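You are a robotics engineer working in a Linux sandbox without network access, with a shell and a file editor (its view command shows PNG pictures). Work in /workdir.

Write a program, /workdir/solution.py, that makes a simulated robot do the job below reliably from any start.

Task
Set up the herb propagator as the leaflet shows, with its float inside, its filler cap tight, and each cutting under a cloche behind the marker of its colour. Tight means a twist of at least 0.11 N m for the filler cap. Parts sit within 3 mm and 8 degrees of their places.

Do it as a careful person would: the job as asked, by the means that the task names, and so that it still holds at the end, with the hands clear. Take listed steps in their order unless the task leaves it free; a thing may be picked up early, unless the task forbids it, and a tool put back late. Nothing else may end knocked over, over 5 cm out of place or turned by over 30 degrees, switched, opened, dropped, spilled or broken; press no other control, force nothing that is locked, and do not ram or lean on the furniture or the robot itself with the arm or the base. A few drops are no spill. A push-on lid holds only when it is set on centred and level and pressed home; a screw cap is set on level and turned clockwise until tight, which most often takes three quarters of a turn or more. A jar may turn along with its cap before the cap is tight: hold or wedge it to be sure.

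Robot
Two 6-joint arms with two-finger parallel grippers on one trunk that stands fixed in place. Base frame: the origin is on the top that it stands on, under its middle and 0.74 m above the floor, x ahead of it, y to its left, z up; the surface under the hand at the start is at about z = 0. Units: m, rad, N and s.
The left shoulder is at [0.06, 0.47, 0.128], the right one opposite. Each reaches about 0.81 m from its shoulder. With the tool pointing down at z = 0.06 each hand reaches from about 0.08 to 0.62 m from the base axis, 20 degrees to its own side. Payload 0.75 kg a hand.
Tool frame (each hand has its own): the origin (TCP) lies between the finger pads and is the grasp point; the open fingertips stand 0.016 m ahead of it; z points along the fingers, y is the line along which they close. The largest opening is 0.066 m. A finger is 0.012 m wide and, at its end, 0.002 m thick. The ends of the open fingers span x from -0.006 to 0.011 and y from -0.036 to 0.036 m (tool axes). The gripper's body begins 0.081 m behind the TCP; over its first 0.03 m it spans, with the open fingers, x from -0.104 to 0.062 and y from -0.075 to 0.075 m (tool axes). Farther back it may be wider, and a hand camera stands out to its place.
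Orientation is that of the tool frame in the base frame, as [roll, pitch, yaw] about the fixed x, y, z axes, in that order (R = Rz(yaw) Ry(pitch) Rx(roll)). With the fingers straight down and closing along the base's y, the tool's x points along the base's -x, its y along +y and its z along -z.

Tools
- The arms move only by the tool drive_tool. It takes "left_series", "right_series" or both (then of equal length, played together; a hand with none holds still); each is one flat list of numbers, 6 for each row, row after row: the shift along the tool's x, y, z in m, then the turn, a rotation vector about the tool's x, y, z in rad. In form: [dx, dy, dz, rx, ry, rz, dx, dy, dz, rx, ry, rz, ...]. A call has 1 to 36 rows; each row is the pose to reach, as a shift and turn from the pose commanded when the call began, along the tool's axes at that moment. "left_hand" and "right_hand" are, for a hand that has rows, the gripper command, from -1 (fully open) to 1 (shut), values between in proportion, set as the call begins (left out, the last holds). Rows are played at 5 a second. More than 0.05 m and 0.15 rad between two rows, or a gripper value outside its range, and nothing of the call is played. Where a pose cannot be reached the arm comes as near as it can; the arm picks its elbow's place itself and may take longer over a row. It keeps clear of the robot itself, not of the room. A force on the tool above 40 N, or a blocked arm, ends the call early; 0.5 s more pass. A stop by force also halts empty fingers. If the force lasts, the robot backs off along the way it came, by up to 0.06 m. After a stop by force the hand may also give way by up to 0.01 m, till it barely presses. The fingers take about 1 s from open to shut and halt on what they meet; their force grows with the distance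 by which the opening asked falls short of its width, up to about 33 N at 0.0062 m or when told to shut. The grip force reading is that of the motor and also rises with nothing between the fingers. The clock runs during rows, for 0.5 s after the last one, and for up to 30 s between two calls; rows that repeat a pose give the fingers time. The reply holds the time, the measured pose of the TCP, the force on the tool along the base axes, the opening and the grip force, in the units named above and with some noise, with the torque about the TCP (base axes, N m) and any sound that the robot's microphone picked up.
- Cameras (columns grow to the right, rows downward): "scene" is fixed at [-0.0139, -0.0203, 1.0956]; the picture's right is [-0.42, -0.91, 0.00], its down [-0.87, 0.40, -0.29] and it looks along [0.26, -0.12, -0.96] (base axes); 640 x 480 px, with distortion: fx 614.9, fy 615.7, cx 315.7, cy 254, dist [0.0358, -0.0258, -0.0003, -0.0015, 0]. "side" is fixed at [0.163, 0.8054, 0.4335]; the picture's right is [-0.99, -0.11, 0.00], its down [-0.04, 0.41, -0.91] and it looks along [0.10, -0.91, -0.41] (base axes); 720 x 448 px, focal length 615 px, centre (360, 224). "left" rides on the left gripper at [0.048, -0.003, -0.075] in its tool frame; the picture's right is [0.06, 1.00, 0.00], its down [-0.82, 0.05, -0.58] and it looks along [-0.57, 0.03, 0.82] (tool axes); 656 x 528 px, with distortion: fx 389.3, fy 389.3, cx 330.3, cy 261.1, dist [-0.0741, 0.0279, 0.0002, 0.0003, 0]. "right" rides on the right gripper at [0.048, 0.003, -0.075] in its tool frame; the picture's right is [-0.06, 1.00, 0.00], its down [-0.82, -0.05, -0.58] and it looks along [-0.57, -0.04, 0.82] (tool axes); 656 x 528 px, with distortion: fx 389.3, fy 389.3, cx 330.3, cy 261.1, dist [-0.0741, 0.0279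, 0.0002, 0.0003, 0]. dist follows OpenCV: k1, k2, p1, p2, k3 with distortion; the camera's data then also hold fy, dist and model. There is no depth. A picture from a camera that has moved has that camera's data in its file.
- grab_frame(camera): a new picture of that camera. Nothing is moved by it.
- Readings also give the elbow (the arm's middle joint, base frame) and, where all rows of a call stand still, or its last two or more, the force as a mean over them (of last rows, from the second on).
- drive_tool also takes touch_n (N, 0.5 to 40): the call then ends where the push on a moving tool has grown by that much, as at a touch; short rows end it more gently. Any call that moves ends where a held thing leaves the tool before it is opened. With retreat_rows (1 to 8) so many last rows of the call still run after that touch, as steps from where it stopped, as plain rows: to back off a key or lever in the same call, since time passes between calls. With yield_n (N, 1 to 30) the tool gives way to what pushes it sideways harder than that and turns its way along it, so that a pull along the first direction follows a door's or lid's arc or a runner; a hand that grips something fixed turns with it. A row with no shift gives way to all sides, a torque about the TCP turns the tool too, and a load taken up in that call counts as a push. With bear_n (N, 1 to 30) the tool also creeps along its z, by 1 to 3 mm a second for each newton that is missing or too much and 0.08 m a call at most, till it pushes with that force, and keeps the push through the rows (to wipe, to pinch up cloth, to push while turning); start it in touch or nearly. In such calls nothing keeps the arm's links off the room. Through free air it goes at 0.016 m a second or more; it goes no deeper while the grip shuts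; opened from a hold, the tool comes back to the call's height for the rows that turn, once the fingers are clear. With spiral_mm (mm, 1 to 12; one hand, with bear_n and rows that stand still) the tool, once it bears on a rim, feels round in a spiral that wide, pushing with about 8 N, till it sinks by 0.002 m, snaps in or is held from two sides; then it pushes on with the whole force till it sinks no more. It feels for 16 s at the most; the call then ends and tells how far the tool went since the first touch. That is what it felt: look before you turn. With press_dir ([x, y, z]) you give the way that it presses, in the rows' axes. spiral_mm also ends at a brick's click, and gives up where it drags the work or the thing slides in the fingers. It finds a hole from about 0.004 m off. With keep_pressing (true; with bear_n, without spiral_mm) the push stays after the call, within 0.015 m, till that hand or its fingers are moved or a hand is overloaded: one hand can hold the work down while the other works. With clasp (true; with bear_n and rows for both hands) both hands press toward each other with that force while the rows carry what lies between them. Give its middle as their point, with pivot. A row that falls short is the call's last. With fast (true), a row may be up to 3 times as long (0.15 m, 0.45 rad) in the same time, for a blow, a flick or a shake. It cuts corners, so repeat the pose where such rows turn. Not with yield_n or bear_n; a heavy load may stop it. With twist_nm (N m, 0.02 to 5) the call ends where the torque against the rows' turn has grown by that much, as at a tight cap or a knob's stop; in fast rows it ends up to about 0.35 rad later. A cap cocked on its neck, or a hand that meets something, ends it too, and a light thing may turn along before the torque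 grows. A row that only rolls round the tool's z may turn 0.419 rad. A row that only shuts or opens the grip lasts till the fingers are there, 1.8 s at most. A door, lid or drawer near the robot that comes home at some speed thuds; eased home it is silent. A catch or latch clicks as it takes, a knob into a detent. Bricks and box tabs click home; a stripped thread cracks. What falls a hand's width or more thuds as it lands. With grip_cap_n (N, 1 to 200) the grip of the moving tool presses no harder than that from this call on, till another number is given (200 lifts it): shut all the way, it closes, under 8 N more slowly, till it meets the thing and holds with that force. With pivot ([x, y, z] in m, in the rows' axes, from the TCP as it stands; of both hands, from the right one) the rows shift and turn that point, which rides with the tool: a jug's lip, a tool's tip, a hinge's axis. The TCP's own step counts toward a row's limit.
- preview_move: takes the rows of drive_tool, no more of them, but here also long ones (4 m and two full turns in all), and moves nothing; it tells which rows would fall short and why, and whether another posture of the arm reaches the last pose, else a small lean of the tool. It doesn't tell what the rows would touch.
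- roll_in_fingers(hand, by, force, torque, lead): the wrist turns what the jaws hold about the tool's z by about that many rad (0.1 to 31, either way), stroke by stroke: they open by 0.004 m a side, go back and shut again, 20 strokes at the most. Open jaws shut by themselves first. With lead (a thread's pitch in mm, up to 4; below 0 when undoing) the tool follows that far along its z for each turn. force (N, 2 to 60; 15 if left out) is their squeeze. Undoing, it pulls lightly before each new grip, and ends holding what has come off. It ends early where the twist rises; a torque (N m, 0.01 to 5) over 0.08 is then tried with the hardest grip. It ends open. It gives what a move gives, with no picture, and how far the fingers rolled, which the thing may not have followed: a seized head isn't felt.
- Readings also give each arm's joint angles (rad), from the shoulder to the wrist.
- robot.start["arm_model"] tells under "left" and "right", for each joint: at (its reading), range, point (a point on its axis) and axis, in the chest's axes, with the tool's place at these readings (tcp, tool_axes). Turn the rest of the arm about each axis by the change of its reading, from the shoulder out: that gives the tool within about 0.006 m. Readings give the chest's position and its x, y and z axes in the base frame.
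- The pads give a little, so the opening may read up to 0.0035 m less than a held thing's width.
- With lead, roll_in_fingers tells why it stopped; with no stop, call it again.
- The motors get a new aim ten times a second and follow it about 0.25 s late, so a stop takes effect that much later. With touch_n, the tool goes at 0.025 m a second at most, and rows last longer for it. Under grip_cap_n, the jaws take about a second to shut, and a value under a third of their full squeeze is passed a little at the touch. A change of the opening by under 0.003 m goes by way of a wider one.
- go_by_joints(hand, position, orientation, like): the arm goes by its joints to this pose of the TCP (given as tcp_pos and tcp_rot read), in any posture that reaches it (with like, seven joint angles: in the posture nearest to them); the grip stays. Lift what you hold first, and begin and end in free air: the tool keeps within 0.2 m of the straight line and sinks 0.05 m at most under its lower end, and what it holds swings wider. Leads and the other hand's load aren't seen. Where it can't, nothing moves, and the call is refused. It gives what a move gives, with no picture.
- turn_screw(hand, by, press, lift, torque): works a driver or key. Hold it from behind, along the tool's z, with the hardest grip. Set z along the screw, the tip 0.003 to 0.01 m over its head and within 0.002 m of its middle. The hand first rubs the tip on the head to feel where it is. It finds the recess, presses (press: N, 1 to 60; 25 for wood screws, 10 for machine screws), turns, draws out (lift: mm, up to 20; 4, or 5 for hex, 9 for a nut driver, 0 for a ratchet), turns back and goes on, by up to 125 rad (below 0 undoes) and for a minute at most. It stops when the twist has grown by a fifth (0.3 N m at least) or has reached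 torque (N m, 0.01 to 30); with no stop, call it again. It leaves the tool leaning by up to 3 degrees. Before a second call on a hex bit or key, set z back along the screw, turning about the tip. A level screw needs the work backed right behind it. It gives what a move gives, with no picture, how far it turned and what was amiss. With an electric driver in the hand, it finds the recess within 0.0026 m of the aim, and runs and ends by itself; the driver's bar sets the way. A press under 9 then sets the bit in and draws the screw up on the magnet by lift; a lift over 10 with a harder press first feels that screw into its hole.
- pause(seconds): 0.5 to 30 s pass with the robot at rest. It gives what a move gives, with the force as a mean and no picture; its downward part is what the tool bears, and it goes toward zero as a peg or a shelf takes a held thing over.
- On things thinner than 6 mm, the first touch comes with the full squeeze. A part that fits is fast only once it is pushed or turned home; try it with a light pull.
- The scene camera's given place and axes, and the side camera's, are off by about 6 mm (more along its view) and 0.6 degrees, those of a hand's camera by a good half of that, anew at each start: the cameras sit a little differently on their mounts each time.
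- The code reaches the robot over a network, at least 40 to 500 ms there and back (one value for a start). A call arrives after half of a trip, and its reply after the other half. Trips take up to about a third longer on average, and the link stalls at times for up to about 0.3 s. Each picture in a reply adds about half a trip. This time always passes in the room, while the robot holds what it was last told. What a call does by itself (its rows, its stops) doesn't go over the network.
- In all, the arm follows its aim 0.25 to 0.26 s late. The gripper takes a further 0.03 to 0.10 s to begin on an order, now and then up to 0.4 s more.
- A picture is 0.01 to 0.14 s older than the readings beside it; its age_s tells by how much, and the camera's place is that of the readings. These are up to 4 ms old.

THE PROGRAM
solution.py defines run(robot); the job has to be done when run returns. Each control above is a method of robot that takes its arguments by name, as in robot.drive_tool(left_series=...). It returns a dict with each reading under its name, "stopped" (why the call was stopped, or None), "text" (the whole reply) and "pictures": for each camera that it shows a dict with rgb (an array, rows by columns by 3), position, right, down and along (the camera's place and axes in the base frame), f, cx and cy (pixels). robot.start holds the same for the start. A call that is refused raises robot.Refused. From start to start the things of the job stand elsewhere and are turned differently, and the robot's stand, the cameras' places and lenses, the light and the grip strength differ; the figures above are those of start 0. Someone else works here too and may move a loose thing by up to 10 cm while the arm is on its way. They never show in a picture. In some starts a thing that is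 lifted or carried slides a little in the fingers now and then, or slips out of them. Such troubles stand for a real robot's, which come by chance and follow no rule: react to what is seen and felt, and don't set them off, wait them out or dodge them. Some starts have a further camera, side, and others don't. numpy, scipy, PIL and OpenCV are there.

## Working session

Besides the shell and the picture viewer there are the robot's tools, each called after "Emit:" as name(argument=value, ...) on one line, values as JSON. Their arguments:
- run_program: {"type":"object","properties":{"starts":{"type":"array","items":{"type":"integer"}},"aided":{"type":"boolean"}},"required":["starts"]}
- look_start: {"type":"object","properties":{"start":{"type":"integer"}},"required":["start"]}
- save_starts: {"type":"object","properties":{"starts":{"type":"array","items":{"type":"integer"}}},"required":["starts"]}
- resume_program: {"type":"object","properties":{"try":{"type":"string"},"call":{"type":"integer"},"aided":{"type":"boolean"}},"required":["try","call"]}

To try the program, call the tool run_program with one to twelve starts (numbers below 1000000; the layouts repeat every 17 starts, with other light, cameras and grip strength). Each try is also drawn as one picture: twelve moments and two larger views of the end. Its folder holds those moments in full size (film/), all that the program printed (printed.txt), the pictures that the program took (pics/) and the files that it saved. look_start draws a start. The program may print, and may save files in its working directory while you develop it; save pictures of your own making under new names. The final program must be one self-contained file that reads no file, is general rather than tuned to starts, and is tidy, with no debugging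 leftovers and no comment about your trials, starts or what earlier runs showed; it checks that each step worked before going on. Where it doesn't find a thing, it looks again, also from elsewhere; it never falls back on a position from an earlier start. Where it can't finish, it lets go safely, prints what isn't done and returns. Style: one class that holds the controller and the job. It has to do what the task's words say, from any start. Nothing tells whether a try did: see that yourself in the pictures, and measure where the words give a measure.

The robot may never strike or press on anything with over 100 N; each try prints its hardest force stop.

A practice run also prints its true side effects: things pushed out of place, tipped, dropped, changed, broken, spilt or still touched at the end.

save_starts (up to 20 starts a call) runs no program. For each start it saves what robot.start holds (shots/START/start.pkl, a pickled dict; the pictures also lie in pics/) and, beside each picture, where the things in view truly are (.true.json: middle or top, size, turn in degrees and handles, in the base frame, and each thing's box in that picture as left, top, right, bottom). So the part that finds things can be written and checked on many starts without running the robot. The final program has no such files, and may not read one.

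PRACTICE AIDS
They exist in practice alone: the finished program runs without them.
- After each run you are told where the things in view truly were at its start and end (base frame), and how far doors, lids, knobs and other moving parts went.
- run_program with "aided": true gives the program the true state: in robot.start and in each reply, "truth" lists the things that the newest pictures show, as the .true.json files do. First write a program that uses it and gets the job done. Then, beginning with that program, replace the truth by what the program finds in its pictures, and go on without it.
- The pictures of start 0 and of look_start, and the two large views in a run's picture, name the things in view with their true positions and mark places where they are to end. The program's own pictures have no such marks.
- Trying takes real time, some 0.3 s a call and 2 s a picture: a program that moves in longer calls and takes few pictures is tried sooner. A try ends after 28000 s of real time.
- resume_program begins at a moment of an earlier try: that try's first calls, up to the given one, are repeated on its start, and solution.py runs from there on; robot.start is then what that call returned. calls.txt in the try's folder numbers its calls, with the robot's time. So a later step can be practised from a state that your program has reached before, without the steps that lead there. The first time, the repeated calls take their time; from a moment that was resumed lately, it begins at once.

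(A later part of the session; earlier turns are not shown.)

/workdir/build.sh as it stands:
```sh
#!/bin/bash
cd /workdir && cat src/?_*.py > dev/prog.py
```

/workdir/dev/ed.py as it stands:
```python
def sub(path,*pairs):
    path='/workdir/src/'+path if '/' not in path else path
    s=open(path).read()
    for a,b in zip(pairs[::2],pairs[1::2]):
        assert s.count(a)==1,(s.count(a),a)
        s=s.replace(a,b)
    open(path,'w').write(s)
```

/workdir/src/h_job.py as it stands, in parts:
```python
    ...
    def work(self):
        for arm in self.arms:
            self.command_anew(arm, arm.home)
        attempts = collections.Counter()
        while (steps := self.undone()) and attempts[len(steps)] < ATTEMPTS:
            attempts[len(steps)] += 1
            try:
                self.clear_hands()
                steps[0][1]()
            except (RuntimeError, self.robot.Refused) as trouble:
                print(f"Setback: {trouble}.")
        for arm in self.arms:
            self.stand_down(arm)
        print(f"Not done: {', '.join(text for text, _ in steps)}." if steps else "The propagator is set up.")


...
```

```bash
cd /workdir; cat src/b_models.py; cat dev/t_mark.py; cat dev/trial.py; cat dev/sum.sh
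```

```text
# ---------------------------------------------------------------- the kit, the hand and the room

STATIONS = {"red": -75, "blue": 0, "yellow": 75}
POT_ROW, MARKER_ROW, NECK, WELL = 19, -40, (-37.5, -34), (37.5, -30)
DECK_TOP = 0.068
CAP_LOOSE, CAP_TIGHT, CAP_LEAD = 14.5 * MM, 9.5 * MM, 2.5 * MM / (2 * np.pi)
CAP_TWIST = 0.16


def grip(at, width, bite, top, floor, closing=None, cost=0.0, steepest=130, final=True, across=1):
    """A place to pinch a part.

    The point `at` lies `bite` behind the fingertips and `across` along the tool's x. A leaning hand
    holds higher, up to `top`, to keep its tips above `floor`. `closing` is the bearing of the line
    along which the fingers close, or None where the part is round. A grip that isn't `final` serves
    only to shift the part.
    """
    return Record(at=at, width=width * MM, bite=bite, top=top, floor=floor, closing=closing, cost=cost,
                  steepest=steepest, final=final, across=across)


def resting(tilt, height=4, wobble=0.03, rarity=0.0, axis="y", yaws=range(0, 360, 15), steady=False):
    """A way that a part may lie: tipped by so many degrees, its lowest point at a height over the table."""
    return Record(pose=turn(axis, tilt * DEG), height=height * MM, wobble=wobble, rarity=rarity, yaws=yaws,
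                  steady=steady)


def part(kind, solids, paints, rests, grips=(), colour=None, round_=True, halts=(), drop=3, flaw=0.25, crisp=0.45):
    """A part, with its origin under its middle.

    `paints` weighs the colours by which it is found, the first being the main one. `halts` are the
    heights over its seat at which it is centred, just before it enters something, and from `drop`
    over its seat it slides home by itself. `flaw` is how far its edges may seem off, and `crisp`
    the share of them that a good fit finds at the least.
    """
    shape = shape_of(solids)
    for rest in rests:
        centred = rest.pose @ shift(*-shape.middle)
        rest.pose = shift(z=rest.height - carry(centred, shape.skin)[:, 2].min()) @ centred
        if round_ and abs(centred[2, 2]) > 0.999:
            rest.yaws = [0]
    box = block(*np.c_[shape.skin.min(0), shape.skin.max(0)] / MM, "", 50)
    return Record(kind=kind, name=f"{colour} {kind}" if colour else kind, colour=colour, shape=shape, box=box,
                  paints=paints, rests=rests, grips=grips, round=round_, bulky=shape.radius > 0.1,
                  halts=np.multiply(halts, MM), drop=drop * MM, flaw=flaw * MM, crisp=crisp)


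def walls(inset, zs, paint, pitch):
    """A band along the outline that the trough and the deck share."""
    x0, x1, y0, y1 = 113 + inset, 118 - inset, 54 + inset, 59 - inset
    spans = [((-x0, x0), (y0, y1)), ((-x0, x0), (-y1, -y0)), ((x0, x1), (-y0, y0)), ((-x1, -x0), (-y0, y0))]
    return [block(xs, ys, zs, paint, pitch) for xs, ys in spans]


def make_trough():
    """The glazed walls mirror the table, so only the rim's own contour and the well count as edges."""
    solids = [*walls(0.3, (59, 61), "rim", 5), *walls(0.35, (2, 59), "soft", 8),
              block((-115, 115), (-56, 56), (3, 5), "green", 99),
              lathe([(18.2, 27.3), (16.5, 27.3)], "soft", 9, WELL),
              lathe([(16.5, 27.3), (15.2, 27.3)], "rim", 2, WELL)]
    return part("trough", solids, {"green": 1}, [resting(0, 2, 0.001)], round_=False, flaw=0.5, crisp=0.55)


def make_deck():
    """Its flanks are bright or dark as the light falls, so their edges don't count."""
    bores = [(x, POT_ROW, 21) for x in STATIONS.values()] + [(*WELL, 5.9)]
    solids = [block((-118, 118), (-59, 59), (-0.01, 0), "white", 6, bores), *walls(0, (-6, -0.02), "flank", 20),
              lathe([(11, 0), (11, 20), (7.9, 20)], "white", 3, NECK),
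              lathe([(7.9, 20), (0, 20)], "plain", 9, NECK)]
    solids += [block((x - 9.6, x + 9.6), (MARKER_ROW - 5.6, MARKER_ROW + 5.6), (0, 15.8), colour)
               for colour, x in STATIONS.items()]
    grips = [grip((0, MARKER_ROW, 10), 11.2, 7, 13, 2, 90),
             grip((0, MARKER_ROW, 10), 19.2, 7, 13, 2, 0, cost=0.6),
             grip((*NECK, 12), 22, 9, 16, 2, 42, cost=0.9)]
    return part("deck", solids, {"white": 0.6, "red": 0.2, "yellow": 0.2}, [resting(0, 18, 0.08)], grips,
                round_=False, halts=[29], flaw=0.15, crisp=0.7)


def make_float():
    solids = [lathe([(3.95, 18), (3.95, 79), (0, 79)], "orange", 2),
              lathe([(0, 18), (13.9, 18)], "bright"), lathe([(0, 0), (13.9, 0), (13.9, 17.9)], "wood")]
    return part("float", solids, {"orange": 1}, [resting(0, 6, steady=True), resting(97, 4, 0.1, 0.15, steady=True)],
                [grip((0, 0, 72), 8, 8, 75, 60), grip((0, 0, 64), 8, 2.5, 66, 58, cost=1)], halts=[28], drop=10)


def make_cap():
    solids = [lathe([(0, 0.5), (15.05, 0.5), (15.05, 13.2), (0, 13.2)], "black", 2.5)]
    return part("cap", solids, {"black": 1}, [resting(0, 6, steady=True), resting(90, rarity=0.15)],
                [grip((0, 0, 9), 30, 6, 12, 2.5)], halts=[13])


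def make_pot():
    solids = [lathe([(0, 0.3), (16, 0.3), (20.5, 36.3), (24.5, 36.3), (24.5, 47.6), (0, 47.6)], "black")]
    grips = [grip((0, 0, 43.5), 49, 6, 45.5, 37), grip((0, 0, 42), 49, 9, 45.5, 35, cost=0.1)]
    rests = [resting(0, steady=True), resting(77, 4, 0.04, steady=True), resting(180, rarity=0.1)]
    return part("pot", solids, {"black": 1}, rests, grips, halts=[41], drop=14)


def make_cutting(colour):
    """Its second shape, `potted`, is what shows of it over its pot's rim."""
    collar, top = (lathe([(0, z), (19.4, z), (19.4, 35.6), (0, 35.6)], colour) for z in (14.4, 24.8))
    stem = lathe([(0, 0), (1.8, 0), (1.8, 14.4)], "leaf")
    leaves = lathe([(4, 35.6), (5, 46), (14, 55), (13, 66), (0, 74)], "leaf")
    grips = [grip((0, 0, 31.5), 39, 5, 33.5, 25.5), grip((0, 0, 20), 39, 4, 20, 10, final=False)]
    rests = [resting(0, 10, 0.05), resting(100, 2, 0.12, steady=True), resting(38, 4, 0.1, 0.15)]
    cutting = part("cutting", [collar, stem, leaves], {colour: 0.75, "leaf": 0.25}, rests, grips, colour,
                   halts=[30, 14], drop=6)
    cutting.potted = shape_of([top, leaves])
    return cutting


def make_cloche():
    solids = [lathe([(28.8, 0), (28.8, 58.5), (26.6, 66), (16, 72.5), (0, 72.5)], "glass", 4),
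              lathe([(7.85, 72.5), (7.85, 85.3), (0, 85.3)], "white")]
    grips = [grip((0, 0, 81), 16, 6, 84, 74.5, steepest=60)]
    rests = [resting(0, 6, 0.02, steady=True), resting(90, 4, 0.06, 0.1)]
    return part("cloche", solids, {"glass": 0.85, "white": 0.15}, rests, grips, halts=[67, 2.5])


def make_marker(colour):
    """Lying flat, it is pinched by its edges with one corner of the fingertips."""
    solids = [block((-18.85, 18.85), (-1.6, 1.6), (28.3, 51.3), colour, 2),
              block((-6.1, 6.1), (-1.6, 1.6), (1, 28.3), colour, 3),
              block((-6.1, 6.1), (-1.6, 1.6), (0, 1), colour, 0.6)]
    grips = [grip((0, 0, 44), 4, 9, 46, 28, 90), grip((0, 0, 43), 38, 8, 46, 28, 0, cost=0.3),
             *[grip((0, 0, 42), 38, 1.7, 42, 28, 0, cost=1.5, across=across) for across in (-0.7, 7)]]
    rests = [resting(0, 8), resting(-90, 4, 0.08, 0.1, "x", steady=True)]
    return part("marker", solids, {colour: 1}, rests, grips, colour, round_=False, halts=[21], drop=8)


def make_leaflet():
    sheet = [(x + back, y, z) for back in (0, 3) for y in (-210, 210) for x, z in ((0, 2), (148, 258))]
    return part("leaflet", [wedge(sheet, "paper", 12)], {"paper": 1.2}, [resting(0, 2, 0.01, yaws=(-15, 0, 15))],
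                round_=False, flaw=4, crisp=0.6)


def make_kit():
    kit = [make_leaflet(), make_trough(), make_deck(), make_float()]
    kit += [make(colour) for make in (make_cutting, make_marker) for colour in STATIONS]
    return kit + [make() for make in (make_pot, make_cloche) for _ in STATIONS] + [make_cap()]


def finger_solids(half_opening, sign, paint="black"):
    tip = [(-16, 3.9, -25), (-1.7, 0, 15.3), (-20, 20, -25), (-1.7, 2.7, 15.3),
           (19, 3.9, -25), (8, 0, 15.3), (16.3, 20, -25), (8, 2.7, 15.3)]
    root = [(-28, 4, -75), (-24, 3.9, -25), (-28, 28, -75), (-24, 24, -25),
            (30, 4, -75), (26, 3.9, -25), (30, 28, -75), (26, 26, -25)]
    return [wedge([(x, sign * (y + half_opening / MM), z) for x, y, z in corners], colour, pitch)
            for corners, colour, pitch in ((tip, paint, 2), (root, "blind", 12))]


FINGER = finger_solids(0, 1)
HAND_BODY = [block((-36, 32), (-78, 78), (-98, -73), "blind", 15),
             block((30, 64), (-14, 14), (-93, -71), "blind", 15),
             block((-108, -30), (-27, 27), (-138, -98), "blind", 15),
             block((-38, 34), (-40, 40), (-230, -98), "blind", 15)]
HAND = shape_of(HAND_BODY)
HAND_CORNERS = np.vstack([solid.hull for solid in HAND_BODY])
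LINK = shape_of([block((-35, 35), (-40, 40), (-300, 20), "blind", 20)])
ROBOT_FEET = [shape_of([lathe([(110, 0), (110, 22), (65, 22), (65, 165), (0, 165)], "blind", 12, (60, y)),
                        block((-125, 0), (y - 55, y + 55), (0, 70), "blind", 20)]) for y in (470, -470)]
MAST = shape_of([lathe([(52, 0), (52, 30), (35, 80), (0, 80)], "blind", 10),
                 wedge([(x + back, y, z) for x in (-25, 25) for y in (-25, 25)
                        for back, z in ((0, 60), (-150, 500))], "blind", 15)])
SILL = shape_of([block((660, 700), (-800, 800), (60, 130), "paper", 25),
                 block((720, 730), (-800, 800), (0, 500), "paper", 100)])
FIXTURES = ROBOT_FEET + [MAST, SILL]
BOARDS = [
    Record(ground=block((-135, 135), (-50, 230), (0, 8), "", 25),
           packed=[("marker", x, 0) for x in (-75, 0, 75)] + [("cutting", x, 90) for x in (-80, 0, 80)],
           holders=shape_of([lathe([(15, 8), (15, 24), (0, 24)], "", 4, (x, 90)) for x in (-80, 0, 80)]
                            + [block((x - 10, x + 10), (-6, 6), (8, 24), "blind", 4) for x in (-75, 0, 75)])),
    Record(ground=block((-135, 135), (-215, 65), (0, 8), "", 25),
           packed=[("deck", 0, 0), ("float", -85, -175), ("cap", -85, -115),
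                   ("cloche", 80, -185), ("cloche", -11, -146), ("cloche", 76, -97)],
           holders=shape_of([lathe([(18.5, 8), (18.5, 16), (15.5, 16)], "", 4, (-85, -175))]
                            + [block((x - 5, x + 5), (-49, 49), (8, 24), "", 4) for x in (-40, 40)]))]


"""t_mark.py -- plans for the markers with the propagator at many poses; and for a dropped marker."""
from t_plan import *
def built(n,x,y,yaw):
    g=world(n); g.assume(g.trough,None,shift(x,y)@turn('z',yaw*DEG),MM,.01)
    for kind in ORDER[:-1]:
        for t in g.all_of(kind):
            s,seats=g.seats(t); g.assume(t,s,seats[-1][0],MM,.01); t.installed=t.found=True
    g.tray=g.fixtures[-2][1]; g.face_markers()
    return g
def one(a):
    g=built(*a[:4]); t0=time.time()
    if len(a)>4:
        for t in g.all_of('marker'):
            s,seats=g.seats(t); g.assume(t,s,seats[0][0],MM,.01); t.installed=True
        t=g.all_of('marker')[a[4]]; t.installed=False; g.assume(t,None,shift(.3,-.3)@turn('z',a[3]*5*DEG)@t.rests[1].pose,MM,.01)
    out=simulate(g)
    return f'{a} {time.time()-t0:.0f}s '+' '.join(out).replace('mar:',' ')
if __name__=='__main__':
    with mp.Pool(2) as p:
        for x in p.imap(one,eval(sys.argv[1])): print(x,flush=True)
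"""Dev harness: traces the program into trace.txt, snapshots its state for resume_program."""
import sys,pickle,time,os,traceback,copy
sys.path.insert(0,'/workdir/dev')
from tools import *
from logged import Tap
def f3(v,k=1000,n=1): return '['+' '.join(f'{x*k:.{n}f}' for x in np.ravel(v))+']'
class Traced(Gardener):
    dumps={}; out=None; truth=None; stop_after=None; fits=None
    def say(s,*a):
        r=s.robot
        print(f'{r.n:4d} {getattr(r,"t",0):6.1f}',*a,file=Traced.out,flush=True)
    def snapshot(s,tag):
        if isinstance(s.robot,Tap):
            d={k:v for k,v in s.__dict__.items() if k not in('robot','fits')}
            os.makedirs('state',exist_ok=True); pickle.dump(d,open(f'state/{s.robot.n}.pkl','wb'))
        s.say('== SNAP',tag,f'cpu {time.process_time():.0f}')
    def call(s,control,**kw):
        r=super().call(control,**kw); s.last=r
        snd=[l for l in r['text'].split('\n') if 'sound' in l.lower() or 'heard' in l.lower()]
        if r['stopped'] or snd or control not in('drive_tool','go_by_joints'): s.say('  !',control,r['stopped'],snd,r.get('fingers rolled',''))
        return r
    def measure(s,view,thing,*a,**k):
        f=super().measure(view,thing,*a,**k)
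        if f: view.__dict__.setdefault('fits',[]).append((thing,f))
        return f
    def look(s,camera,subject=None):
        before=None if subject is None else s.where(subject)
        ix=lambda n:None if n is None else [n is m for m in s.nodes].index(True)
        K=('pose','offsets','joints','opening','found','confirmed','installed','carried','well_votes','slopes','gauged')
        Traced.dumps[s.robot.n+1]=dict(cam=ix(camera),subject=ix(subject),cov=s.covariance.copy(),fix=[p for _,p in s.fixtures],nodes=[dict({k:copy.copy(getattr(n,k)) for k in K if hasattr(n,k)},holder=ix(n.holder),load=ix(getattr(n,'load',None))) for n in s.nodes])
        v=super().look(camera,subject); s.views=getattr(s,'views',0)+1
        if Traced.fits is not None: Traced.fits.append((s.robot.n,v,subject)); v.picture=overlay(s,v,1)
        tr=s.robot.log[-1]['r'].get('truth'); E=errors(s,tr['things'] if isinstance(tr,dict) else tr) if tr else {}
        txt=''
        for t,f in getattr(v,'fits',[]):
            if t is subject or t is s.deck or t is s.trough or (f.plain and not f.good):
                txt+=f' {t.name}:{f.share:.2f}/s{f.surprise:.0f}/e{f.edges.exposed:.2f}{"" if f.good else "X"}'
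        if subject is not None:
            i=[t is subject for t in s.things].index(True); d=s.where(subject)@invert(before)
            txt+=' chg'+f3(carry(d,s.middle(subject))-s.middle(subject))+f' tilt{np.degrees(angle_between(s.where(subject)[:3,2],Z)):.1f}'
            if i in E: txt+=' ERR'+f3(E[i][0])+f'{E[i][1]:.0f}'
        s.say(f'  look#{s.views}',camera.name,txt); return v
    def step(s,arm,tool,*a,**k):
        try: return super().step(arm,tool,*a,**k)
        finally:
            W=s.where(arm); s.say('    step',arm.name[0],'z%.1f'%(W[2,3]*1e3),'miss',f3(W[:3,3]-tool[:3,3]),'%.1f'%np.degrees(norm(between(W,tool)[3:])),'F',f3(s.last[arm.name+'_force'],1),'w%.1f'%(arm.opening*1e3),'g%.0f'%s.last[arm.name+'_grasp_force'])
    def advance(s,arm,goal,*a,**k):
        r=super().advance(arm,goal,*a,**k); s.say('   advance left %.1f'%(r*1e3)); return r
    def travel(s,arm,*a,**k):
        r=super().travel(arm,*a,**k); s.say('   travel',arm.name[0],f3(s.where(arm)[:3,3],1000,0),'w%.1f'%(arm.opening*1e3)); return r
    def set_fingers(s,arm,opening,**k):
        r=super().set_fingers(arm,opening,**k); s.say('   fingers %.1f -> %.1f'%(opening*1e3,arm.opening*1e3),'g%.0f'%s.last[arm.name+'_grasp_force']); return r
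    def plan(s,things):
        p=super().plan(things); s.say(' PLAN',p.thing.name,p.arm.name,getattr(p.hold,'key','HELD'),'%.1f'%p.cost,'seat' if p.support else 'TABLE',f3(s.middle(p.thing),1000,0)); return p
    def survey(s,needed):
        r=super().survey(needed); M=[t.name for t in s.things if not t.found],[t.name for t in s.things[1:] if t.found and not t.confirmed]
        if any(M): s.say(' SURVEY missing, doubt',*M)
    def verify(s,thing,*a):
        try: return super().verify(thing,*a)
        finally:
            sup=s.seats(thing)[0]; P=s.relative(sup,thing)[0]
            s.say(' VERIFY',thing.name,thing.installed,f3(P[:3,3]),'rot',f3(between(np.eye(4),P)[3:],57.3))
    def clear_hands(s):
        s.snapshot(s.undone()[0][0]); prog.print=lambda *a:(s.say(' TROUBLE',*a),isinstance(s.robot,Tap) and 'Setback' not in a[0] and print(a[0][:50])); return super().clear_hands()
    def undone(s):
        U=super().undone()
        return [] if Traced.stop_after and U and Traced.stop_after in U[0][0] else U
def go_on(g):
    real=g.command_anew; n=[0]
    def skip(*a):
        n[0]+=1
        if n[0]==2: del g.command_anew
    g.command_anew=skip; g.work()
def grade(T):
    """Worst offsets from the truth list."""
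    by=lambda n:[x for x in T if NAMES.get(x['name'])==n]; out=[]
    if not by('deck') or not by('trough'): return 'no deck in view'
    def rel(x,ref):
        d=(np.array(x['centre'])-ref['centre'])*1e3; return turn('z',-ref['yaw']*DEG)[:3,:3]@d
    D,TR=by('deck')[0],by('trough')[0]
    want=[('deck',TR,(0,0,41)),('float',TR,(37.5,-30,15)),('cap',D,(-37.5,-34,13))]
    for c,x in STATIONS.items(): want+=[('pot',D,(x,19,-16)),(c+' cutting',D,(x,19,19)),('cloche',D,(x,19,39)),(c+' marker',D,(x,-40,22))]
    for n,ref,p in want:
        e,tilt=min([(norm(rel(x,ref)-p),x['tilt']) for x in by(n)],default=(999,0))
        if e>2 or tilt>5: out.append(f'{n} {e:.1f}/{tilt}')
    return ', '.join(out) or 'all within 2 mm'
def trial(robot,state=None,todo=None,stop_after=None):
    robot=Tap(robot); Traced.out=open('trace.txt','w'); Traced.stop_after=stop_after
    os.system('cp /workdir/dev/prog.py prog_used.py')
    try:
        if state:
            g=Traced.__new__(Traced); g.__dict__.update(pickle.load(open(state,'rb'))); g.robot=robot; open('resumed','w').write(state); (todo or go_on)(g)
        else:
            g=Traced(robot); g.work()
        if 'truth' in robot.start: print('GRADE',grade(robot.grab_frame(camera='scene')['truth']))
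        print('time %.0f calls %d cpu %.0f'%(robot.t,robot.n,time.process_time()))
    finally: robot.save(); pickle.dump(Traced.dumps,open('looks.pkl','wb'))
class Rerun:
    """Gives the logged replies again, whatever is asked."""
    class Refused(Exception): pass
    def __init__(s,run,until=None):
        s.L=load_log(run); s.start=with_rgb(s.L[0]['r']) if os.path.exists(f'/workdir/runs/{run}/pics/000_scene.png') else None; s.n=0; s.log=s.L[:1]; s.until=until
    def __getattr__(s,name):
        if name=='t': raise AttributeError
        def g(**kw):
            if s.n==s.until or s.n+1>=len(s.L): raise KeyboardInterrupt
            s.n+=1; e=s.L[s.n]; s.log.append(e)
            if e['name']!=name: print('diverged at',s.n); raise KeyboardInterrupt
            if 't' in e['r']: s.t=e['r']['t']
            return with_rgb(e['r'])
        return g
def rerun(run,snap,until,todo=go_on):
    """Replays a try offline from a snapshot; gives the controller at call `until`."""
    if snap is None: snap=max(int(f[:-4]) for f in os.listdir(f'/workdir/runs/{run}/state') if int(f[:-4])<until)
    r=Rerun(run,until); r.n=snap; Traced.out=open('/workdir/tmp/trace.txt','w'); Traced.fits=[]
    g=Traced.__new__(Traced); g.__dict__.update(pickle.load(open(f'/workdir/runs/{run}/state/{snap}.pkl','rb'))); g.robot=r
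    try: todo(g)
    except KeyboardInterrupt: pass
    return g

def looks(run,pick=lambda n,name:True):
    """Gives (call, controller, camera, subject, truth) before each recorded look, with the present code."""
    r=Replay(run); g=Traced(r); D=pickle.load(open(f'/workdir/runs/{run}/looks.pkl','rb')); Traced.out=open('/workdir/tmp/trace.txt','w')
    for n,d in D.items():
        subject=None if d['subject'] is None else g.nodes[d['subject']]
        if n>=len(r.L) or not pick(n,subject.name if subject else ''): continue
        for node,v in zip(g.nodes,d['nodes']):
            node.__dict__.update({k:copy.copy(x) for k,x in v.items() if k!='load'}); node.holder=None if v['holder'] is None else g.nodes[v['holder']]
            if hasattr(node,'offsets'): node.load=None if v['load'] is None else g.nodes[v['load']]
        for t in g.things: t.hold=any(t is a.load for a in g.arms) or None
        if 'gauged' not in d['nodes'][1]:
            for a in g.arms: a.gauged=g.trough.installed
        g.covariance=d['cov'].copy(); g.fixtures=list(zip(FIXTURES+[b.holders for b in BOARDS],d['fix']))
        r.cur=r.L[n]; r.log=[r.L[n]]; r.n=n; T=r.L[n]['r'].get('truth')
        yield n,g,g.nodes[d['cam']],subject,(T['things'] if isinstance(T,dict) else T)
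#!/bin/bash
# sum.sh NNN : setbacks of all tries of a run
for d in /workdir/runs/$1_*; do echo "${d##*/}: $(grep TROUBLE $d/trace.txt | sed -E 's/^ *([0-9]+) .*TROUBLE (Setback: )?(the )?/\1 /' | cut -c1-${2:-70} | head -${3:-12} | tr '\n' '|')"; done
```

```bash
cd /workdir; cat src/f_motion.py; cat dev/ed.py; cat dev/t_plan.py
```

```text
    # ------------------------------------------------------------ moving

    def call(self, control, **arguments):
        reply = getattr(self.robot, control)(**arguments)
        for arm in self.arms:
            self.read_arm(arm, reply)
        return reply

    @staticmethod
    def joints_for(arm, tool):
        return inverse(arm.side, invert(arm.holder.pose) @ tool) - arm.offsets

    def command_anew(self, arm, joints):
        """Sends the arm to an absolute pose, from which later rows can be counted."""
        tool = forward(arm.side, joints)
        self.call("go_by_joints", hand=arm.name, position=tool[:3, 3].tolist(),
                  orientation=Rotation.from_matrix(tool[:3, :3]).as_euler("xyz").tolist(),
                  like=np.insert(joints, 2, 0).tolist())
        arm.command = joints

    def relax(self):
        """Commands both arms to where they are, which ends any strain and makes their commands known."""
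        for arm in self.arms:
            with contextlib.suppress(self.robot.Refused):
                self.command_anew(arm, arm.joints - joint_loads(arm.joints)[0])

    def play(self, arm, commands, opening=None, **options):
        """Plays a path through joint commands; if it is cut short, tells why."""
        rows = []
        for first, last in zip([arm.command, *commands], commands):
            tools = [forward(arm.side, joints) for joints in np.linspace(first, last, 9)]
            pace = max(max(norm(step[:3]) / 0.04, norm(step[3:]) / 0.13) for step in map(between, tools, tools[1:]))
            rows += list(np.linspace(first, last, int(8 * pace) + 2)[1:])
        if opening is not None:
            options[f"{arm.name}_hand"] = float(np.clip(1 - 2 * opening / FULL_OPENING, -1, 1))
        for start in range(0, len(rows), 36):
            origin, batch = forward(arm.side, arm.command), rows[start:start + 36]
            series = np.ravel([between(origin, forward(arm.side, row)) for row in batch]).tolist()
            reply = self.call("drive_tool", **{f"{arm.name}_series": series}, **options)
            arm.command = batch[-1]
            if reply["stopped"] or "out of reach" in reply["text"]:
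                arm.command = arm.joints
                self.relax()
                return reply["stopped"] or "out of reach"
        return None

    def drive(self, arm, commands, opening=None, **options):
        if reason := self.play(arm, commands, opening, **options):
            raise RuntimeError(f"the {arm.name} arm's move was cut short ({reason.split(';')[0]})")
        if self.has_dropped(arm):
            raise RuntimeError(f"the {arm.load.name} slipped out of the fingers")

    @staticmethod
    def has_dropped(arm):
        return arm.load is not None and arm.opening < 0.6 * arm.grasp

    def ensure_reach(self, arm, *tools):
        origin = forward(arm.side, arm.command)
        rows = [between(origin, forward(arm.side, self.joints_for(arm, tool))) for tool in tools]
        if "fall short" in self.robot.preview_move(**{f"{arm.name}_series": np.ravel(rows).tolist()})["text"]:
            raise RuntimeError(f"the {arm.name} arm would fall short")

    def set_fingers(self, arm, opening, **options):
        self.drive(arm, [arm.command], opening, **options)

    def step(self, arm, tool):
        """A short straight move that leads each joint by its sag and its friction."""
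        wanted = self.joints_for(arm, tool)
        if joint_room(wanted) < -0.03:
            raise RuntimeError(f"the {arm.name} arm is at the end of its reach")
        sag, friction = joint_loads(wanted)
        change, strain = wanted - arm.joints, arm.command + joint_loads(arm.joints)[0] - arm.joints
        lead = np.sign(change) * np.clip(np.sign(change) * strain, 0.8 * friction, 1.5 * friction + 0.003)
        command = np.where(np.abs(change) > 0.0005, wanted + lead - sag, arm.command)
        start = self.where(arm)
        way = between(start, tool)
        between_ends = np.linspace(0, 1, int(norm(way[:3]) / 0.015) + 2)[1:]
        self.drive(arm, [self.joints_for(arm, start @ from_twist(way * part_)) + command - wanted
                         for part_ in between_ends])

    def settle(self, arm, tool, tolerance=0.6 * MM):
        """Corrects the hand's pose. Its height, in which the joints stick most, matters least."""
        point = arm.load.pose[:3, 3] if arm.load else FINGERTIP * MM * Z
        for _ in range(5):
            miss = (carry(self.where(arm), point) - carry(tool, point)) * (1, 1, 0.25)
            skew = norm(between(self.where(arm), tool)[3:])
            if np.hypot(norm(miss), 0.05 * skew) < tolerance or arm.force[2] > FIRM_TOUCH:
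                return
            self.step(arm, tool)

    def obstacles(self, arm, without=()):
        return np.vstack([carry(pose, shape.skin) for shape, pose in self.bodies(None, [arm, arm.load, *without])])

    @staticmethod
    def clearance(arm, joints, opening, obstacles, load=None):
        """How near the hand, the forearm and a load come to the table or the obstacles."""
        _, wrist, tool = arm.holder.pose @ arm_frames(arm.side, joints + arm.offsets)
        near = obstacles[(np.abs(obstacles - wrist[:3, 3]) < (0.4 if load else 0.3)).all(1)]
        points = carry(invert(tool), near)
        close = points[(np.abs(points - (-0.02, 0, -0.1)) < (0.12, 0.11, 0.16)).all(1)]
        folded = np.c_[close[:, 0], np.abs(close[:, 1]) - opening / 2, close[:, 2]]
        gaps = [distance_to(FINGER, folded), distance_to(HAND_BODY, close) - 3 * MM,
                distance_to(LINK.solids, carry(invert(wrist), near)) - 8 * MM,
                carry(tool, HAND_CORNERS)[:, 2].min() - 11 * MM, body_room(forward(arm.side, joints)) / 2 + 0.01]
        if load:
            gaps.append(distance_to([load.box], carry(invert(load.pose), points)))
        return min(gaps)

    def travel(self, arm, end, opening=None):
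        """Swings the arm to a posture, over all that is in the way."""
        start, obstacles = arm.joints, self.obstacles(arm)
        widest = max(arm.opening, opening or 0)
        ends = [(forward(arm.side, joints)[:3, 3], self.clearance(arm, joints, widest, obstacles, arm.load))
                for joints in (start, end)]

        def margin(joints):
            at = forward(arm.side, joints)[:3, 3]
            needed = min(0.025, *[gap - 2 * MM + 0.25 * norm(at - point) for point, gap in ends])
            return self.clearance(arm, joints, widest, obstacles, arm.load) - needed

        routes = []
        for rise in (0, 0.1, 0.2, 0.35, 0.55):
            lift = rise * np.array([0, -1, 0, 0, 0, 0])
            route = [start, start + lift, end + lift, end] if rise else [start, end]
            worst = min(margin(joints) for first, last in zip(route, route[1:])
                        for joints in np.linspace(first, last, int(np.abs(last - first) @ JOINT_LEVERS / 0.025) + 2))
            routes.append((worst, route))
            if worst >= 0:
                break
        worst, route = max(routes, key=first_of)
        if worst < -0.015:
            raise RuntimeError(f"the {arm.name} arm finds no clear way")
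        sag, friction = joint_loads(end)
        heading = np.where(end != route[-2], end - route[-2], end - start)
        command = end - sag + np.clip(3 * heading, -0.8 * friction, 0.8 * friction)
        self.drive(arm, [joints - joint_loads(joints)[0] for joints in route[1:-1]] + [command] * 2, opening)

    def park(self, *arms):
        for arm in arms:
            if np.abs(arm.joints - arm.home)[:3].max() > 0.1:
                self.travel(arm, arm.home)

    def other(self, arm):
        return self.arms[arm is self.arms[0]]

    def vantage(self, arm, point, distance, thing, slant):
        """A pose of the tool whose camera sees a point from a side that hasn't been tried lately, or None."""
        choices = []
        for yaw, lean in itertools.product(np.arange(0, 360, 20) * DEG, np.arange(-60, 46, 15) * DEG):
            tool = turn("z", yaw) @ turn("y", np.pi + lean)
            sight = tool[:3, :3] @ SIGHT_LINE
            eye = point - distance * sight
            tool[:3, 3] = eye - tool[:3, :3] @ arm.camera.pose[:3, 3]
            joints = self.joints_for(arm, tool)
            if joint_room(joints) > 0.1:
                stale = sum(np.exp(-(norm(tool[:3, 3] - old[:3, 3]) / distance) ** 2 * 4
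                                   - norm(between(tool, old)[3:]) ** 2) for old in self.vantages[-4:])
                effort = 0.25 * np.abs(joints - arm.joints).max() + 0.3 * abs(lean)
                choices.append((2 * stale + effort + 1.5 * abs(angle_between(sight, -Z) - slant), tool, joints))
        obstacles, best = self.obstacles(arm), (np.inf, None)
        for cost, tool, joints in sorted(choices, key=first_of):
            if cost < best[0] and self.clearance(arm, joints, FULL_OPENING, obstacles, arm.load) > 0.025:
                cost += 3 * self.hidden_share(thing, tool @ arm.camera.pose, arm) if thing else 0
                best = min(best, (cost, tool), key=first_of)
        return best[1]

    def inspect(self, point, distance, chosen, thing=None, slant=20 * DEG):
        """Looks at a point with the chosen arm's camera or, where that can't get there, with the other one."""
        for arm, stretch in itertools.product((chosen, self.other(chosen)), (1, 1.4)):
            self.park(self.other(arm))
            tool = self.vantage(arm, point, stretch * distance, thing, slant)
            if tool is not None:
                self.vantages.append(tool)
                self.travel(arm, self.joints_for(arm, tool), None if arm.load else FULL_OPENING)
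                return self.look(arm.camera, thing)
        return Record(shows=lambda _: False)

    def hidden_share(self, thing, camera, arm):
        points = carry(invert(camera) @ self.where(thing), thing.shape.skin[::len(thing.shape.skin) // 60])
        depth = cast([(shape, invert(camera) @ pose) for shape, pose in self.bodies(None, [thing, arm])],
                     spots_of(points))[0]
        return np.mean(depth < points[:, 2] - 2 * MM)

def sub(path,*pairs):
    path='/workdir/src/'+path if '/' not in path else path
    s=open(path).read()
    for a,b in zip(pairs[::2],pairs[1::2]):
        assert s.count(a)==1,(s.count(a),a)
        s=s.replace(a,b)
    open(path,'w').write(s)
from tools import *
import multiprocessing as mp, os
def world(n):
    f=f'/workdir/tmp/world{n}.pkl'
    run=[r for r in SURVEYS if r.endswith(f'start{n}')][0]; r=Replay(run); g=Gardener(r)
    if not os.path.exists(f):
        keep={}
        for cam in r.frames(g):
            g.look(cam)
            for i,t in enumerate(g.things):
                if t.found: keep[i]=g.where(t)
        pickle.dump(keep,open(f,'wb')); g=Gardener(r)
    for i,P in pickle.load(open(f,'rb')).items():
        t=g.things[i]; g.assume(t,None,P,MM,.01); t.found=t.confirmed=True
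    for i,e in errors(g,truth_start(n)).items():
        if norm(e[0])<.02: g.things[i].pose=shift(*-e[0])@g.things[i].pose
    for a in g.arms: g.set_joints(a,a.home)
    [g.note_board(b) for b in BOARDS]; g.trough.installed=True
    return g
def simulate(g):
    out=[]
    for kind in ('float','deck','cap','pot','cutting','cloche','marker'):
        for _ in range(7):
            W=[t for t in g.all_of(kind) if not t.installed]
            if not W: break
            try: p=g.plan(W)
            except RuntimeError as e:
                t=W[0]; out.append(f'!!{t.name}'); s,seats=g.seats(t); g.assume(t,s,seats[0][0],MM,.01); t.installed=True; continue
            out.append(f"{p.thing.name[:2] if p.thing.colour else ''}{kind[:3]}:{p.arm.name[0]}{p.hold.key[0] or ''}/{p.hold.key[1]}={p.cost:.1f}{'' if p.support else '>T'}")
            g.assume(p.thing,p.support,invert(g.where(p.support))@p.goal,MM,.01); p.thing.installed=p.support is not None
    return out
def one(n):
    g=world(n); t0=time.time(); out=simulate(g)
    return f'{n} {time.time()-t0:.0f}s '+' '.join(o for o in out if '!' in o or '>' in o or float(o.split('=')[1])>1.0)
if __name__=='__main__':
    with mp.Pool(2) as p:
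        for x in p.imap(one,[int(a) for a in sys.argv[1:]] or [int(r.split('start')[1]) for r in SURVEYS]): print(x,flush=True)
```

```bash
cd /workdir; cat src/e_filter.py; head -30 src/a_geometry.py
```

```text
class Gardener:
    """The controller and the job. A step that fails raises RuntimeError and is tried anew."""

    def __init__(self, robot):
        self.robot = robot
        self.nodes, self.covariance = [], np.zeros((0, 0))
        self.arms = [self.add_arm("left", 1), self.add_arm("right", -1)]
        self.scene = self.add_node(Record(name="scene"), view_of(robot.start["pictures"]["scene"]).pose, None,
                                   [0.006, 0.006, 0.012, 0.01, 0.01, 0.01])
        self.things = [self.add_node(thing, np.eye(4), None, np.zeros(6)) for thing in make_kit()]
        for thing in self.things:
            thing.found = thing.confirmed = thing.carried = thing.judged = thing.installed = False
            thing.placings, thing.hold = 0, None
        self.trough, self.deck, self.cap = (self.all_of(kind)[0] for kind in ("trough", "deck", "cap"))
        self.fixtures = [(shape, np.eye(4)) for shape in FIXTURES]
        self.boards, self.tray = np.zeros((0, 3)), np.eye(4)
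        self.vantages, self.failed_stances, self.cap_turned = [], [], 0.0
        self.prepared = self.cap_tight = self.checked = False

    def all_of(self, kind):
        return [thing for thing in self.things if thing.kind == kind]

    # ------------------------------------------------------------ the filter

    def add_node(self, node, pose, holder, spreads):
        """Enters something whose pose, relative to its holder, the filter is to keep."""
        node.pose, node.holder, node.slopes = pose, holder, np.eye(6)
        node.slot = slice(6 * len(self.nodes), 6 * len(self.nodes) + 6)
        self.nodes.append(node)
        self.covariance = block_diag(self.covariance, np.diag(np.square(spreads)))
        return node

    def add_arm(self, name, side):
        base = self.add_node(Record(), np.eye(4), None, [0.002] * 3 + [0.004] * 3)
        arm = Record(name=name, side=side, offsets=np.zeros(6), load=None, gauged=False, engaged=False)
        self.add_node(arm, None, base, JOINT_DOUBT)
        self.read_arm(arm, self.robot.start)
        mount = invert(arm.pose) @ view_of(self.robot.start["pictures"][name]).pose
        arm.camera = self.add_node(Record(name=name), mount, arm, [0.0035] * 3 + [0.006] * 3)
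        arm.home = inverse(side, shift(0.3, 0.55 * side, 0.25) @ turn("y", np.pi))
        return arm

    def read_arm(self, arm, reply):
        tool = shift(*reply[f"{arm.name}_tcp_pos"])
        tool[:3, :3] = Rotation.from_euler("xyz", reply[f"{arm.name}_tcp_rot"]).as_matrix()
        arm.opening, arm.force = reply[f"{arm.name}_width"], np.array(reply[f"{arm.name}_force"])
        self.set_joints(arm, inverse(arm.side, tool))

    @staticmethod
    def set_joints(arm, joints):
        arm.joints, true = joints, joints + arm.offsets
        arm.pose = forward(arm.side, true)
        arm.slopes = np.transpose([between(arm.pose, forward(arm.side, true + 1e-5 * e)) for e in np.eye(6)]) / 1e-5

    def locate(self, node):
        """A node's pose in the room, and how it changes with the filter's state."""
        if node is None:
            return np.eye(4), np.zeros((6, len(self.covariance)))
        pose, slopes = self.locate(node.holder)
        slopes = adjoint(invert(node.pose)) @ slopes
        slopes[:, node.slot] += node.slopes
        return pose @ node.pose, slopes

    def where(self, node):
        return np.eye(4) if node is None else self.where(node.holder) @ node.pose

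    def middle(self, thing):
        return carry(self.where(thing), thing.shape.middle)

    def relative(self, origin, node):
        (first, first_slopes), (second, second_slopes) = self.locate(origin), self.locate(node)
        pose = invert(first) @ second
        return pose, second_slopes - adjoint(invert(pose)) @ first_slopes

    def learn(self, slopes, information, evidence, noise):
        """The Kalman update for a measurement in information form that has further noise on top."""
        discount = np.linalg.inv(np.eye(6) + information @ (noise + slopes @ self.covariance @ slopes.T))
        gain = self.covariance @ slopes.T @ discount
        change = gain @ evidence
        self.covariance -= gain @ information @ slopes @ self.covariance
        self.covariance = (self.covariance + self.covariance.T) / 2
        for node in self.nodes:
            if hasattr(node, "offsets"):
                node.offsets = node.offsets + change[node.slot]
                self.set_joints(node, node.joints)
            else:
                node.pose = node.pose @ from_twist(change[node.slot])

    def loosen(self, thing, shifts, turns):
        self.covariance[thing.slot, thing.slot] += looseness(thing, self.where(thing), shifts, turns)

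    def hand_over(self, thing, holder):
        """From now on the thing moves with this holder."""
        passage = np.eye(len(self.covariance))
        thing.pose, passage[thing.slot] = self.relative(holder, thing)
        thing.holder = holder
        self.covariance = passage @ self.covariance @ passage.T

    def assume(self, thing, holder, pose, shifts, turns):
        thing.holder, thing.pose = holder, pose
        self.covariance[thing.slot] = self.covariance[:, thing.slot] = 0
        self.loosen(thing, shifts, turns)

    # ------------------------------------------------------------ seeing

    def bodies(self, origin=None, without=()):
        """The shapes of all that is known to be in the room, with their poses as seen from a node."""
        found = [(thing.shape, self.where(thing)) for thing in self.things
                 if thing.found and not any(thing is other for other in without)] + self.fixtures
        for arm in self.arms:
            if not any(arm is other for other in without):
                elbow, wrist, tool = arm.holder.pose @ arm_frames(arm.side, arm.joints + arm.offsets)
                found += [(LINK, elbow), (LINK, wrist), (HAND, tool), (fingers(round(arm.opening * 1e4)), tool)]
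        inward = invert(self.where(origin))
        return [(shape, inward @ pose) for shape, pose in found]

    def take_picture(self, camera, subject):
        view = view_of(self.robot.grab_frame(camera=camera.name)["pictures"][camera.name])
        view.camera, view.subject, view.crisp, view.seen = camera, subject, 1 if camera.holder else 0.45, []
        view.glimpse = 0.4 if camera.holder and not camera.holder.gauged else 0.12
        view.shows = lambda thing: any(thing is other for other in view.seen)
        return view

    def look(self, camera, subject=None):
        """Takes a picture, measures the things in it and searches it for the missing ones."""
        view = self.take_picture(camera, subject)
        if camera.holder:
            self.covariance[camera.holder.slot, camera.holder.slot] += np.diag(JOINT_DRIFT ** 2)
            self.gauge_fingers(view, camera.holder)
        for thing in self.things:
            near = subject and norm((self.middle(thing) - self.middle(subject))[:2]) < 0.02
            wanted = near or not thing.installed or not thing.holder
            if thing.found and wanted and (thing.confirmed or thing.bulky):
                self.track(view, thing)
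        for thing in self.things:
            if thing.found and not thing.confirmed and not thing.bulky and camera.holder:
                self.confirm(view, thing)
        for thing in self.things:
            if not thing.found:
                self.adopt(view, thing, self.search(view, thing))
        return view

    def gauge_fingers(self, view, arm):
        """Learns from the open fingers where the camera sits on the hand, while that is still unknown."""
        expected, slopes = self.relative(arm.camera, arm)
        spread = slopes @ self.covariance @ slopes.T
        if spread[1, 1] > MM ** 2:
            fit = fit_outline(view, fingers(round(arm.opening * 1e4)), expected, spread, [])
            if fit and fit.share > 0.8:
                self.learn(slopes, fit.information, fit.evidence, fit_noise(view, fit, 0.3 * MM))

    def measure(self, view, thing, extra=0.0, guess=None):
        """Fits a thing's outline where the filter, with this much extra covariance, allows it to be."""
        expected, slopes = self.relative(view.camera, thing)
        spread = slopes @ self.covariance @ slopes.T + extra + 1e-10 * np.eye(6)
        middle = carry(expected, thing.shape.middle)
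        if angle_between(middle, Z) > np.arctan(0.5 * norm(view.size) / view.f) + thing.shape.radius / norm(middle):
            return None
        shape = thing.potted if thing.kind == "cutting" and thing.holder and self.misfit(thing) < 1 else thing.shape
        fit = fit_outline(view, shape, expected, spread, self.bodies(view.camera, [thing]), guess)
        if fit is None or fit.edges.exposed < view.glimpse:
            return None
        fit.slopes, fit.good = slopes, fit.share > min(thing.crisp, view.crisp) and fit.surprise < 25
        fit.plain = fit.edges.exposed > 0.55 and middle[2] < 0.5
        return fit

    def track(self, view, thing, guess=None):
        """Updates a known thing from the picture; doubts it if it should show plainly and doesn't."""
        if not thing.installed and not thing.bulky:
            self.loosen(thing, 0.3 * MM, 0.003)
        first = fit = self.measure(view, thing, guess=guess)
        if fit and thing is self.trough and thing.well_votes < WELL_VOTES:
            first = fit = self.find_well(view, fit)
        convincing = 0 if thing is not view.subject else 0.9 if thing.kind == "marker" else 0.65
        if fit and fit.edges.exposed > 0.3 and (not fit.good or fit.share < convincing):
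            fit = self.hunt(view, thing, fit)
        if fit and fit.good:
            self.learn(fit.slopes, fit.information, fit.evidence, fit_noise(view, fit, thing.flaw))
            view.seen.append(thing)
            thing.confirmed |= fit.plain and thing.bulky or fit.share > 0.7 and thing.holder is not None
        elif first and first.plain and thing.holder is None:
            thing.confirmed, thing.found = False, thing.confirmed or not thing.bulky

    def hunt(self, view, thing, fit):
        """Tries whether a thing that fits badly has been nudged, tipped, or swung between the fingers."""
        nudge = np.full(3, 4 * MM), np.array([1, 1, not thing.round]) * min(0.15, 0.006 / thing.shape.radius)
        if thing.bulky and (thing.installed or thing is self.trough):
            nudge = np.array([8 * MM, 8 * MM, 0]), 0.1 * Z
        extra, given = looseness(thing, self.where(thing), *nudge), thing.pose
        most, guesses = 2 + thing.round if thing is view.subject else 0, []
        for steps in itertools.product(*[range(-most, most + 1) if free else [0] for free in nudge[1]]):
            if np.abs(steps).sum() <= most:
                tipped = from_twist(np.r_[thing.shape.middle, 2 * nudge[1] * steps]) @ shift(*-thing.shape.middle)
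                guesses.append((given @ tipped, 0.06 * (any(steps) + np.abs(steps).sum())))
        if thing.hold and fit.share < 0.6:
            swings = np.arange(-96, 97, 12) * DEG
            guesses += [(PADS @ turn("y", swing) @ invert(PADS) @ given, 0.2) for swing in swings if swing]
        trials = [(fit.share + 0.1 if fit.good else 0, fit, given)]
        for thing.pose, doubt in guesses:
            rival = self.measure(view, thing, extra)
            if rival and rival.good and (not doubt or rival.share > 0.7 and rival.edges.exposed > 0.3):
                doubt += 0.3 * max(fit.edges.exposed - rival.edges.exposed, 0) + 0.005 * rival.surprise
                trials.append((rival.share - doubt, rival, thing.pose))
        _, best, thing.pose = max(trials, key=first_of)
        if best is not fit:
            self.loosen(thing, *nudge)
        return best

    def find_well(self, view, fit):
        """Turns the trough's model half round if the pictures show the well at its other end."""
        trough, turned = self.trough, fit.pose @ turn("z", np.pi)
        rival = snap_outline(view, trough.shape, turned, turned, 1e6 * np.eye(6), self.bodies(view.camera, [trough]), 3)
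        for sign, one in ((1, fit), (-1, rival or fit)):
            trough.well_votes += sign * np.sum(one.matched[one.edges.points[:, 2] < 0.03] - 0.35)
        if trough.well_votes >= 0:
            return fit
        trough.well_votes *= -1
        self.assume(trough, None, trough.pose @ turn("z", np.pi), [0.02, 0.02, 0.0003], [0.001, 0.001, 0.1])
        return self.measure(view, trough, guess=turned)

    def search(self, view, thing, spots=None):
        """Searches the picture for a thing on the table or, if it has been carried, on the propagator."""
        eye, others = self.where(view.camera), self.bodies(view.camera, [thing])
        finds = [recognise(view, eye, thing, others, spots)]
        if thing.carried:
            floor = DECK_TOP - (thing.rests[0].pose[2, 3] if thing.bulky else 4 * MM)
            find = recognise(view, eye, thing, others, spots, floor)
            if find and (np.abs(between(self.where(self.trough), find.pose)[:2]) < self.trough.box.hull[-1, :2]).all():
                finds.append(find)
        return max(filter(None, finds), key=lambda find: find.score, default=None)

    def confirm(self, view, thing):
        """Searches afresh where a doubtful thing is thought to be; two finds that agree confirm it."""
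        if thing.holder:
            self.track(view, thing)
        expected, others = self.relative(view.camera, thing)[0], self.bodies(view.camera, [thing])
        middle = carry(expected, thing.shape.middle)
        if (thing.confirmed or not 0.05 < middle[2] < 0.5
                or visible_edges(view, thing.shape, expected, others).exposed < 0.55):
            return
        find = self.search(view, thing, [spots_of(middle)])
        if find:
            sight = carry(find.fitted, thing.shape.middle)
            alike = abs(find.fitted[:3, 0] @ expected[:3, 0]) > 0.95 or thing.round
            if alike and norm(np.cross(middle, unit(sight))) < 0.02 and find.fitted[:3, 2] @ expected[:3, 2] > 0.95:
                self.track(view, thing)
                thing.confirmed = view.shows(thing)
        if not thing.confirmed:
            self.adopt(view, thing, find)

    def adopt(self, view, thing, find):
        thing.found, thing.confirmed, thing.well_votes = find is not None, False, 0
        if find:
            wobble = find.rest.wobble
            self.assume(thing, None, find.pose, [0.03, 0.03, min(0.005, 0.3 * wobble)], [wobble, wobble, 0.2])
            self.track(view, thing, find.fitted)

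"""Sets up the herb propagator: float, deck, filler cap, net pots, cuttings, cloches, markers.

Every part has a shape model whose outline is fitted to the pictures. One Kalman filter keeps the
parts' poses together with the errors of the arms and cameras, so each look also calibrates the
robot. Grasps and paths are planned against these models, and each part is measured in its place
before the next one is fetched. Shapes are given in millimetres, all else in metres and radians.
"""
import collections
import contextlib
import functools
import itertools
import operator
from types import SimpleNamespace as Record

import cv2
import numpy as np
from scipy.linalg import block_diag
from scipy.spatial import ConvexHull, cKDTree
from scipy.spatial.transform import Rotation

MM = 0.001
DEG = np.pi / 180
Y, Z = np.eye(3)[1:]
norm = np.linalg.norm
first_of, cost_of = operator.itemgetter(0), operator.attrgetter("cost")


# ---------------------------------------------------------------- poses

def shift(x=0.0, y=0.0, z=0.0):
```

```bash
cd /workdir; ./build.sh; cd dev; timeout 560 python t_plan.py
```

```text
0 38s dec:l1/-10=5.5 pot:r/30=1.8 pot:r/-40=2.1 yecut:r/40=3.9
1 47s 
2 38s pot:r/-40=2.4 pot:l/60=2.0 yecut:l/40=1.9 recut:r/40=2.2 blmar:r1/-20=1.6 yemar:r1/-30=1.8
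3 38s 
5 55s pot:r/-90=3.5>T pot:r/30=1.9 pot:r/-90=2.9>T pot:r/30=1.2 yecut:r1/110=6.1>T yecut:r/50=2.5 yemar:r1/40=2.0
7 44s dec:l/10=1.1 pot:r/-40=1.6 yemar:r/-10=4.3
8 48s recut:r/-100=3.5>T recut:l/-60=1.9 remar:r1/50=2.0
10 44s pot:r/-50=1.3 yemar:r1/-10=1.1 blmar:r1/-10=1.8 remar:r1/-20=2.1
11 42s recut:r/-30=2.3 remar:r1/50=2.4
12 42s yecut:r/-60=3.5 remar:r1/-20=1.7
13 41s pot:l/30=1.5 blmar:r1/-20=2.1 remar:r1/-20=2.5 yemar:r1/-20=2.5
15 41s recut:r/60=2.3 blmar:r1/0=1.3 yemar:r1/-20=2.4
16 48s pot:r/30=1.3 pot:r/-90=2.6>T blmar:r1/-10=1.2 remar:r1/-30=3.2
```

```bash
cd /workdir/dev; python - <<'EOF'
from ed import sub
sub('h_job.py', '''            except (RuntimeError, self.robot.Refused) as trouble:''', '''            except (RuntimeError, ValueError, ArithmeticError, cv2.error, self.robot.Refused) as trouble:''')
EOF
cd ..; ./build.sh; python dev/lint.py; cat solution.py
```

```text
unused function run
unused function __init__
import sys; sys.path.insert(0,'/workdir/dev')
from trial import *
def run(robot):
    trial(robot)
```

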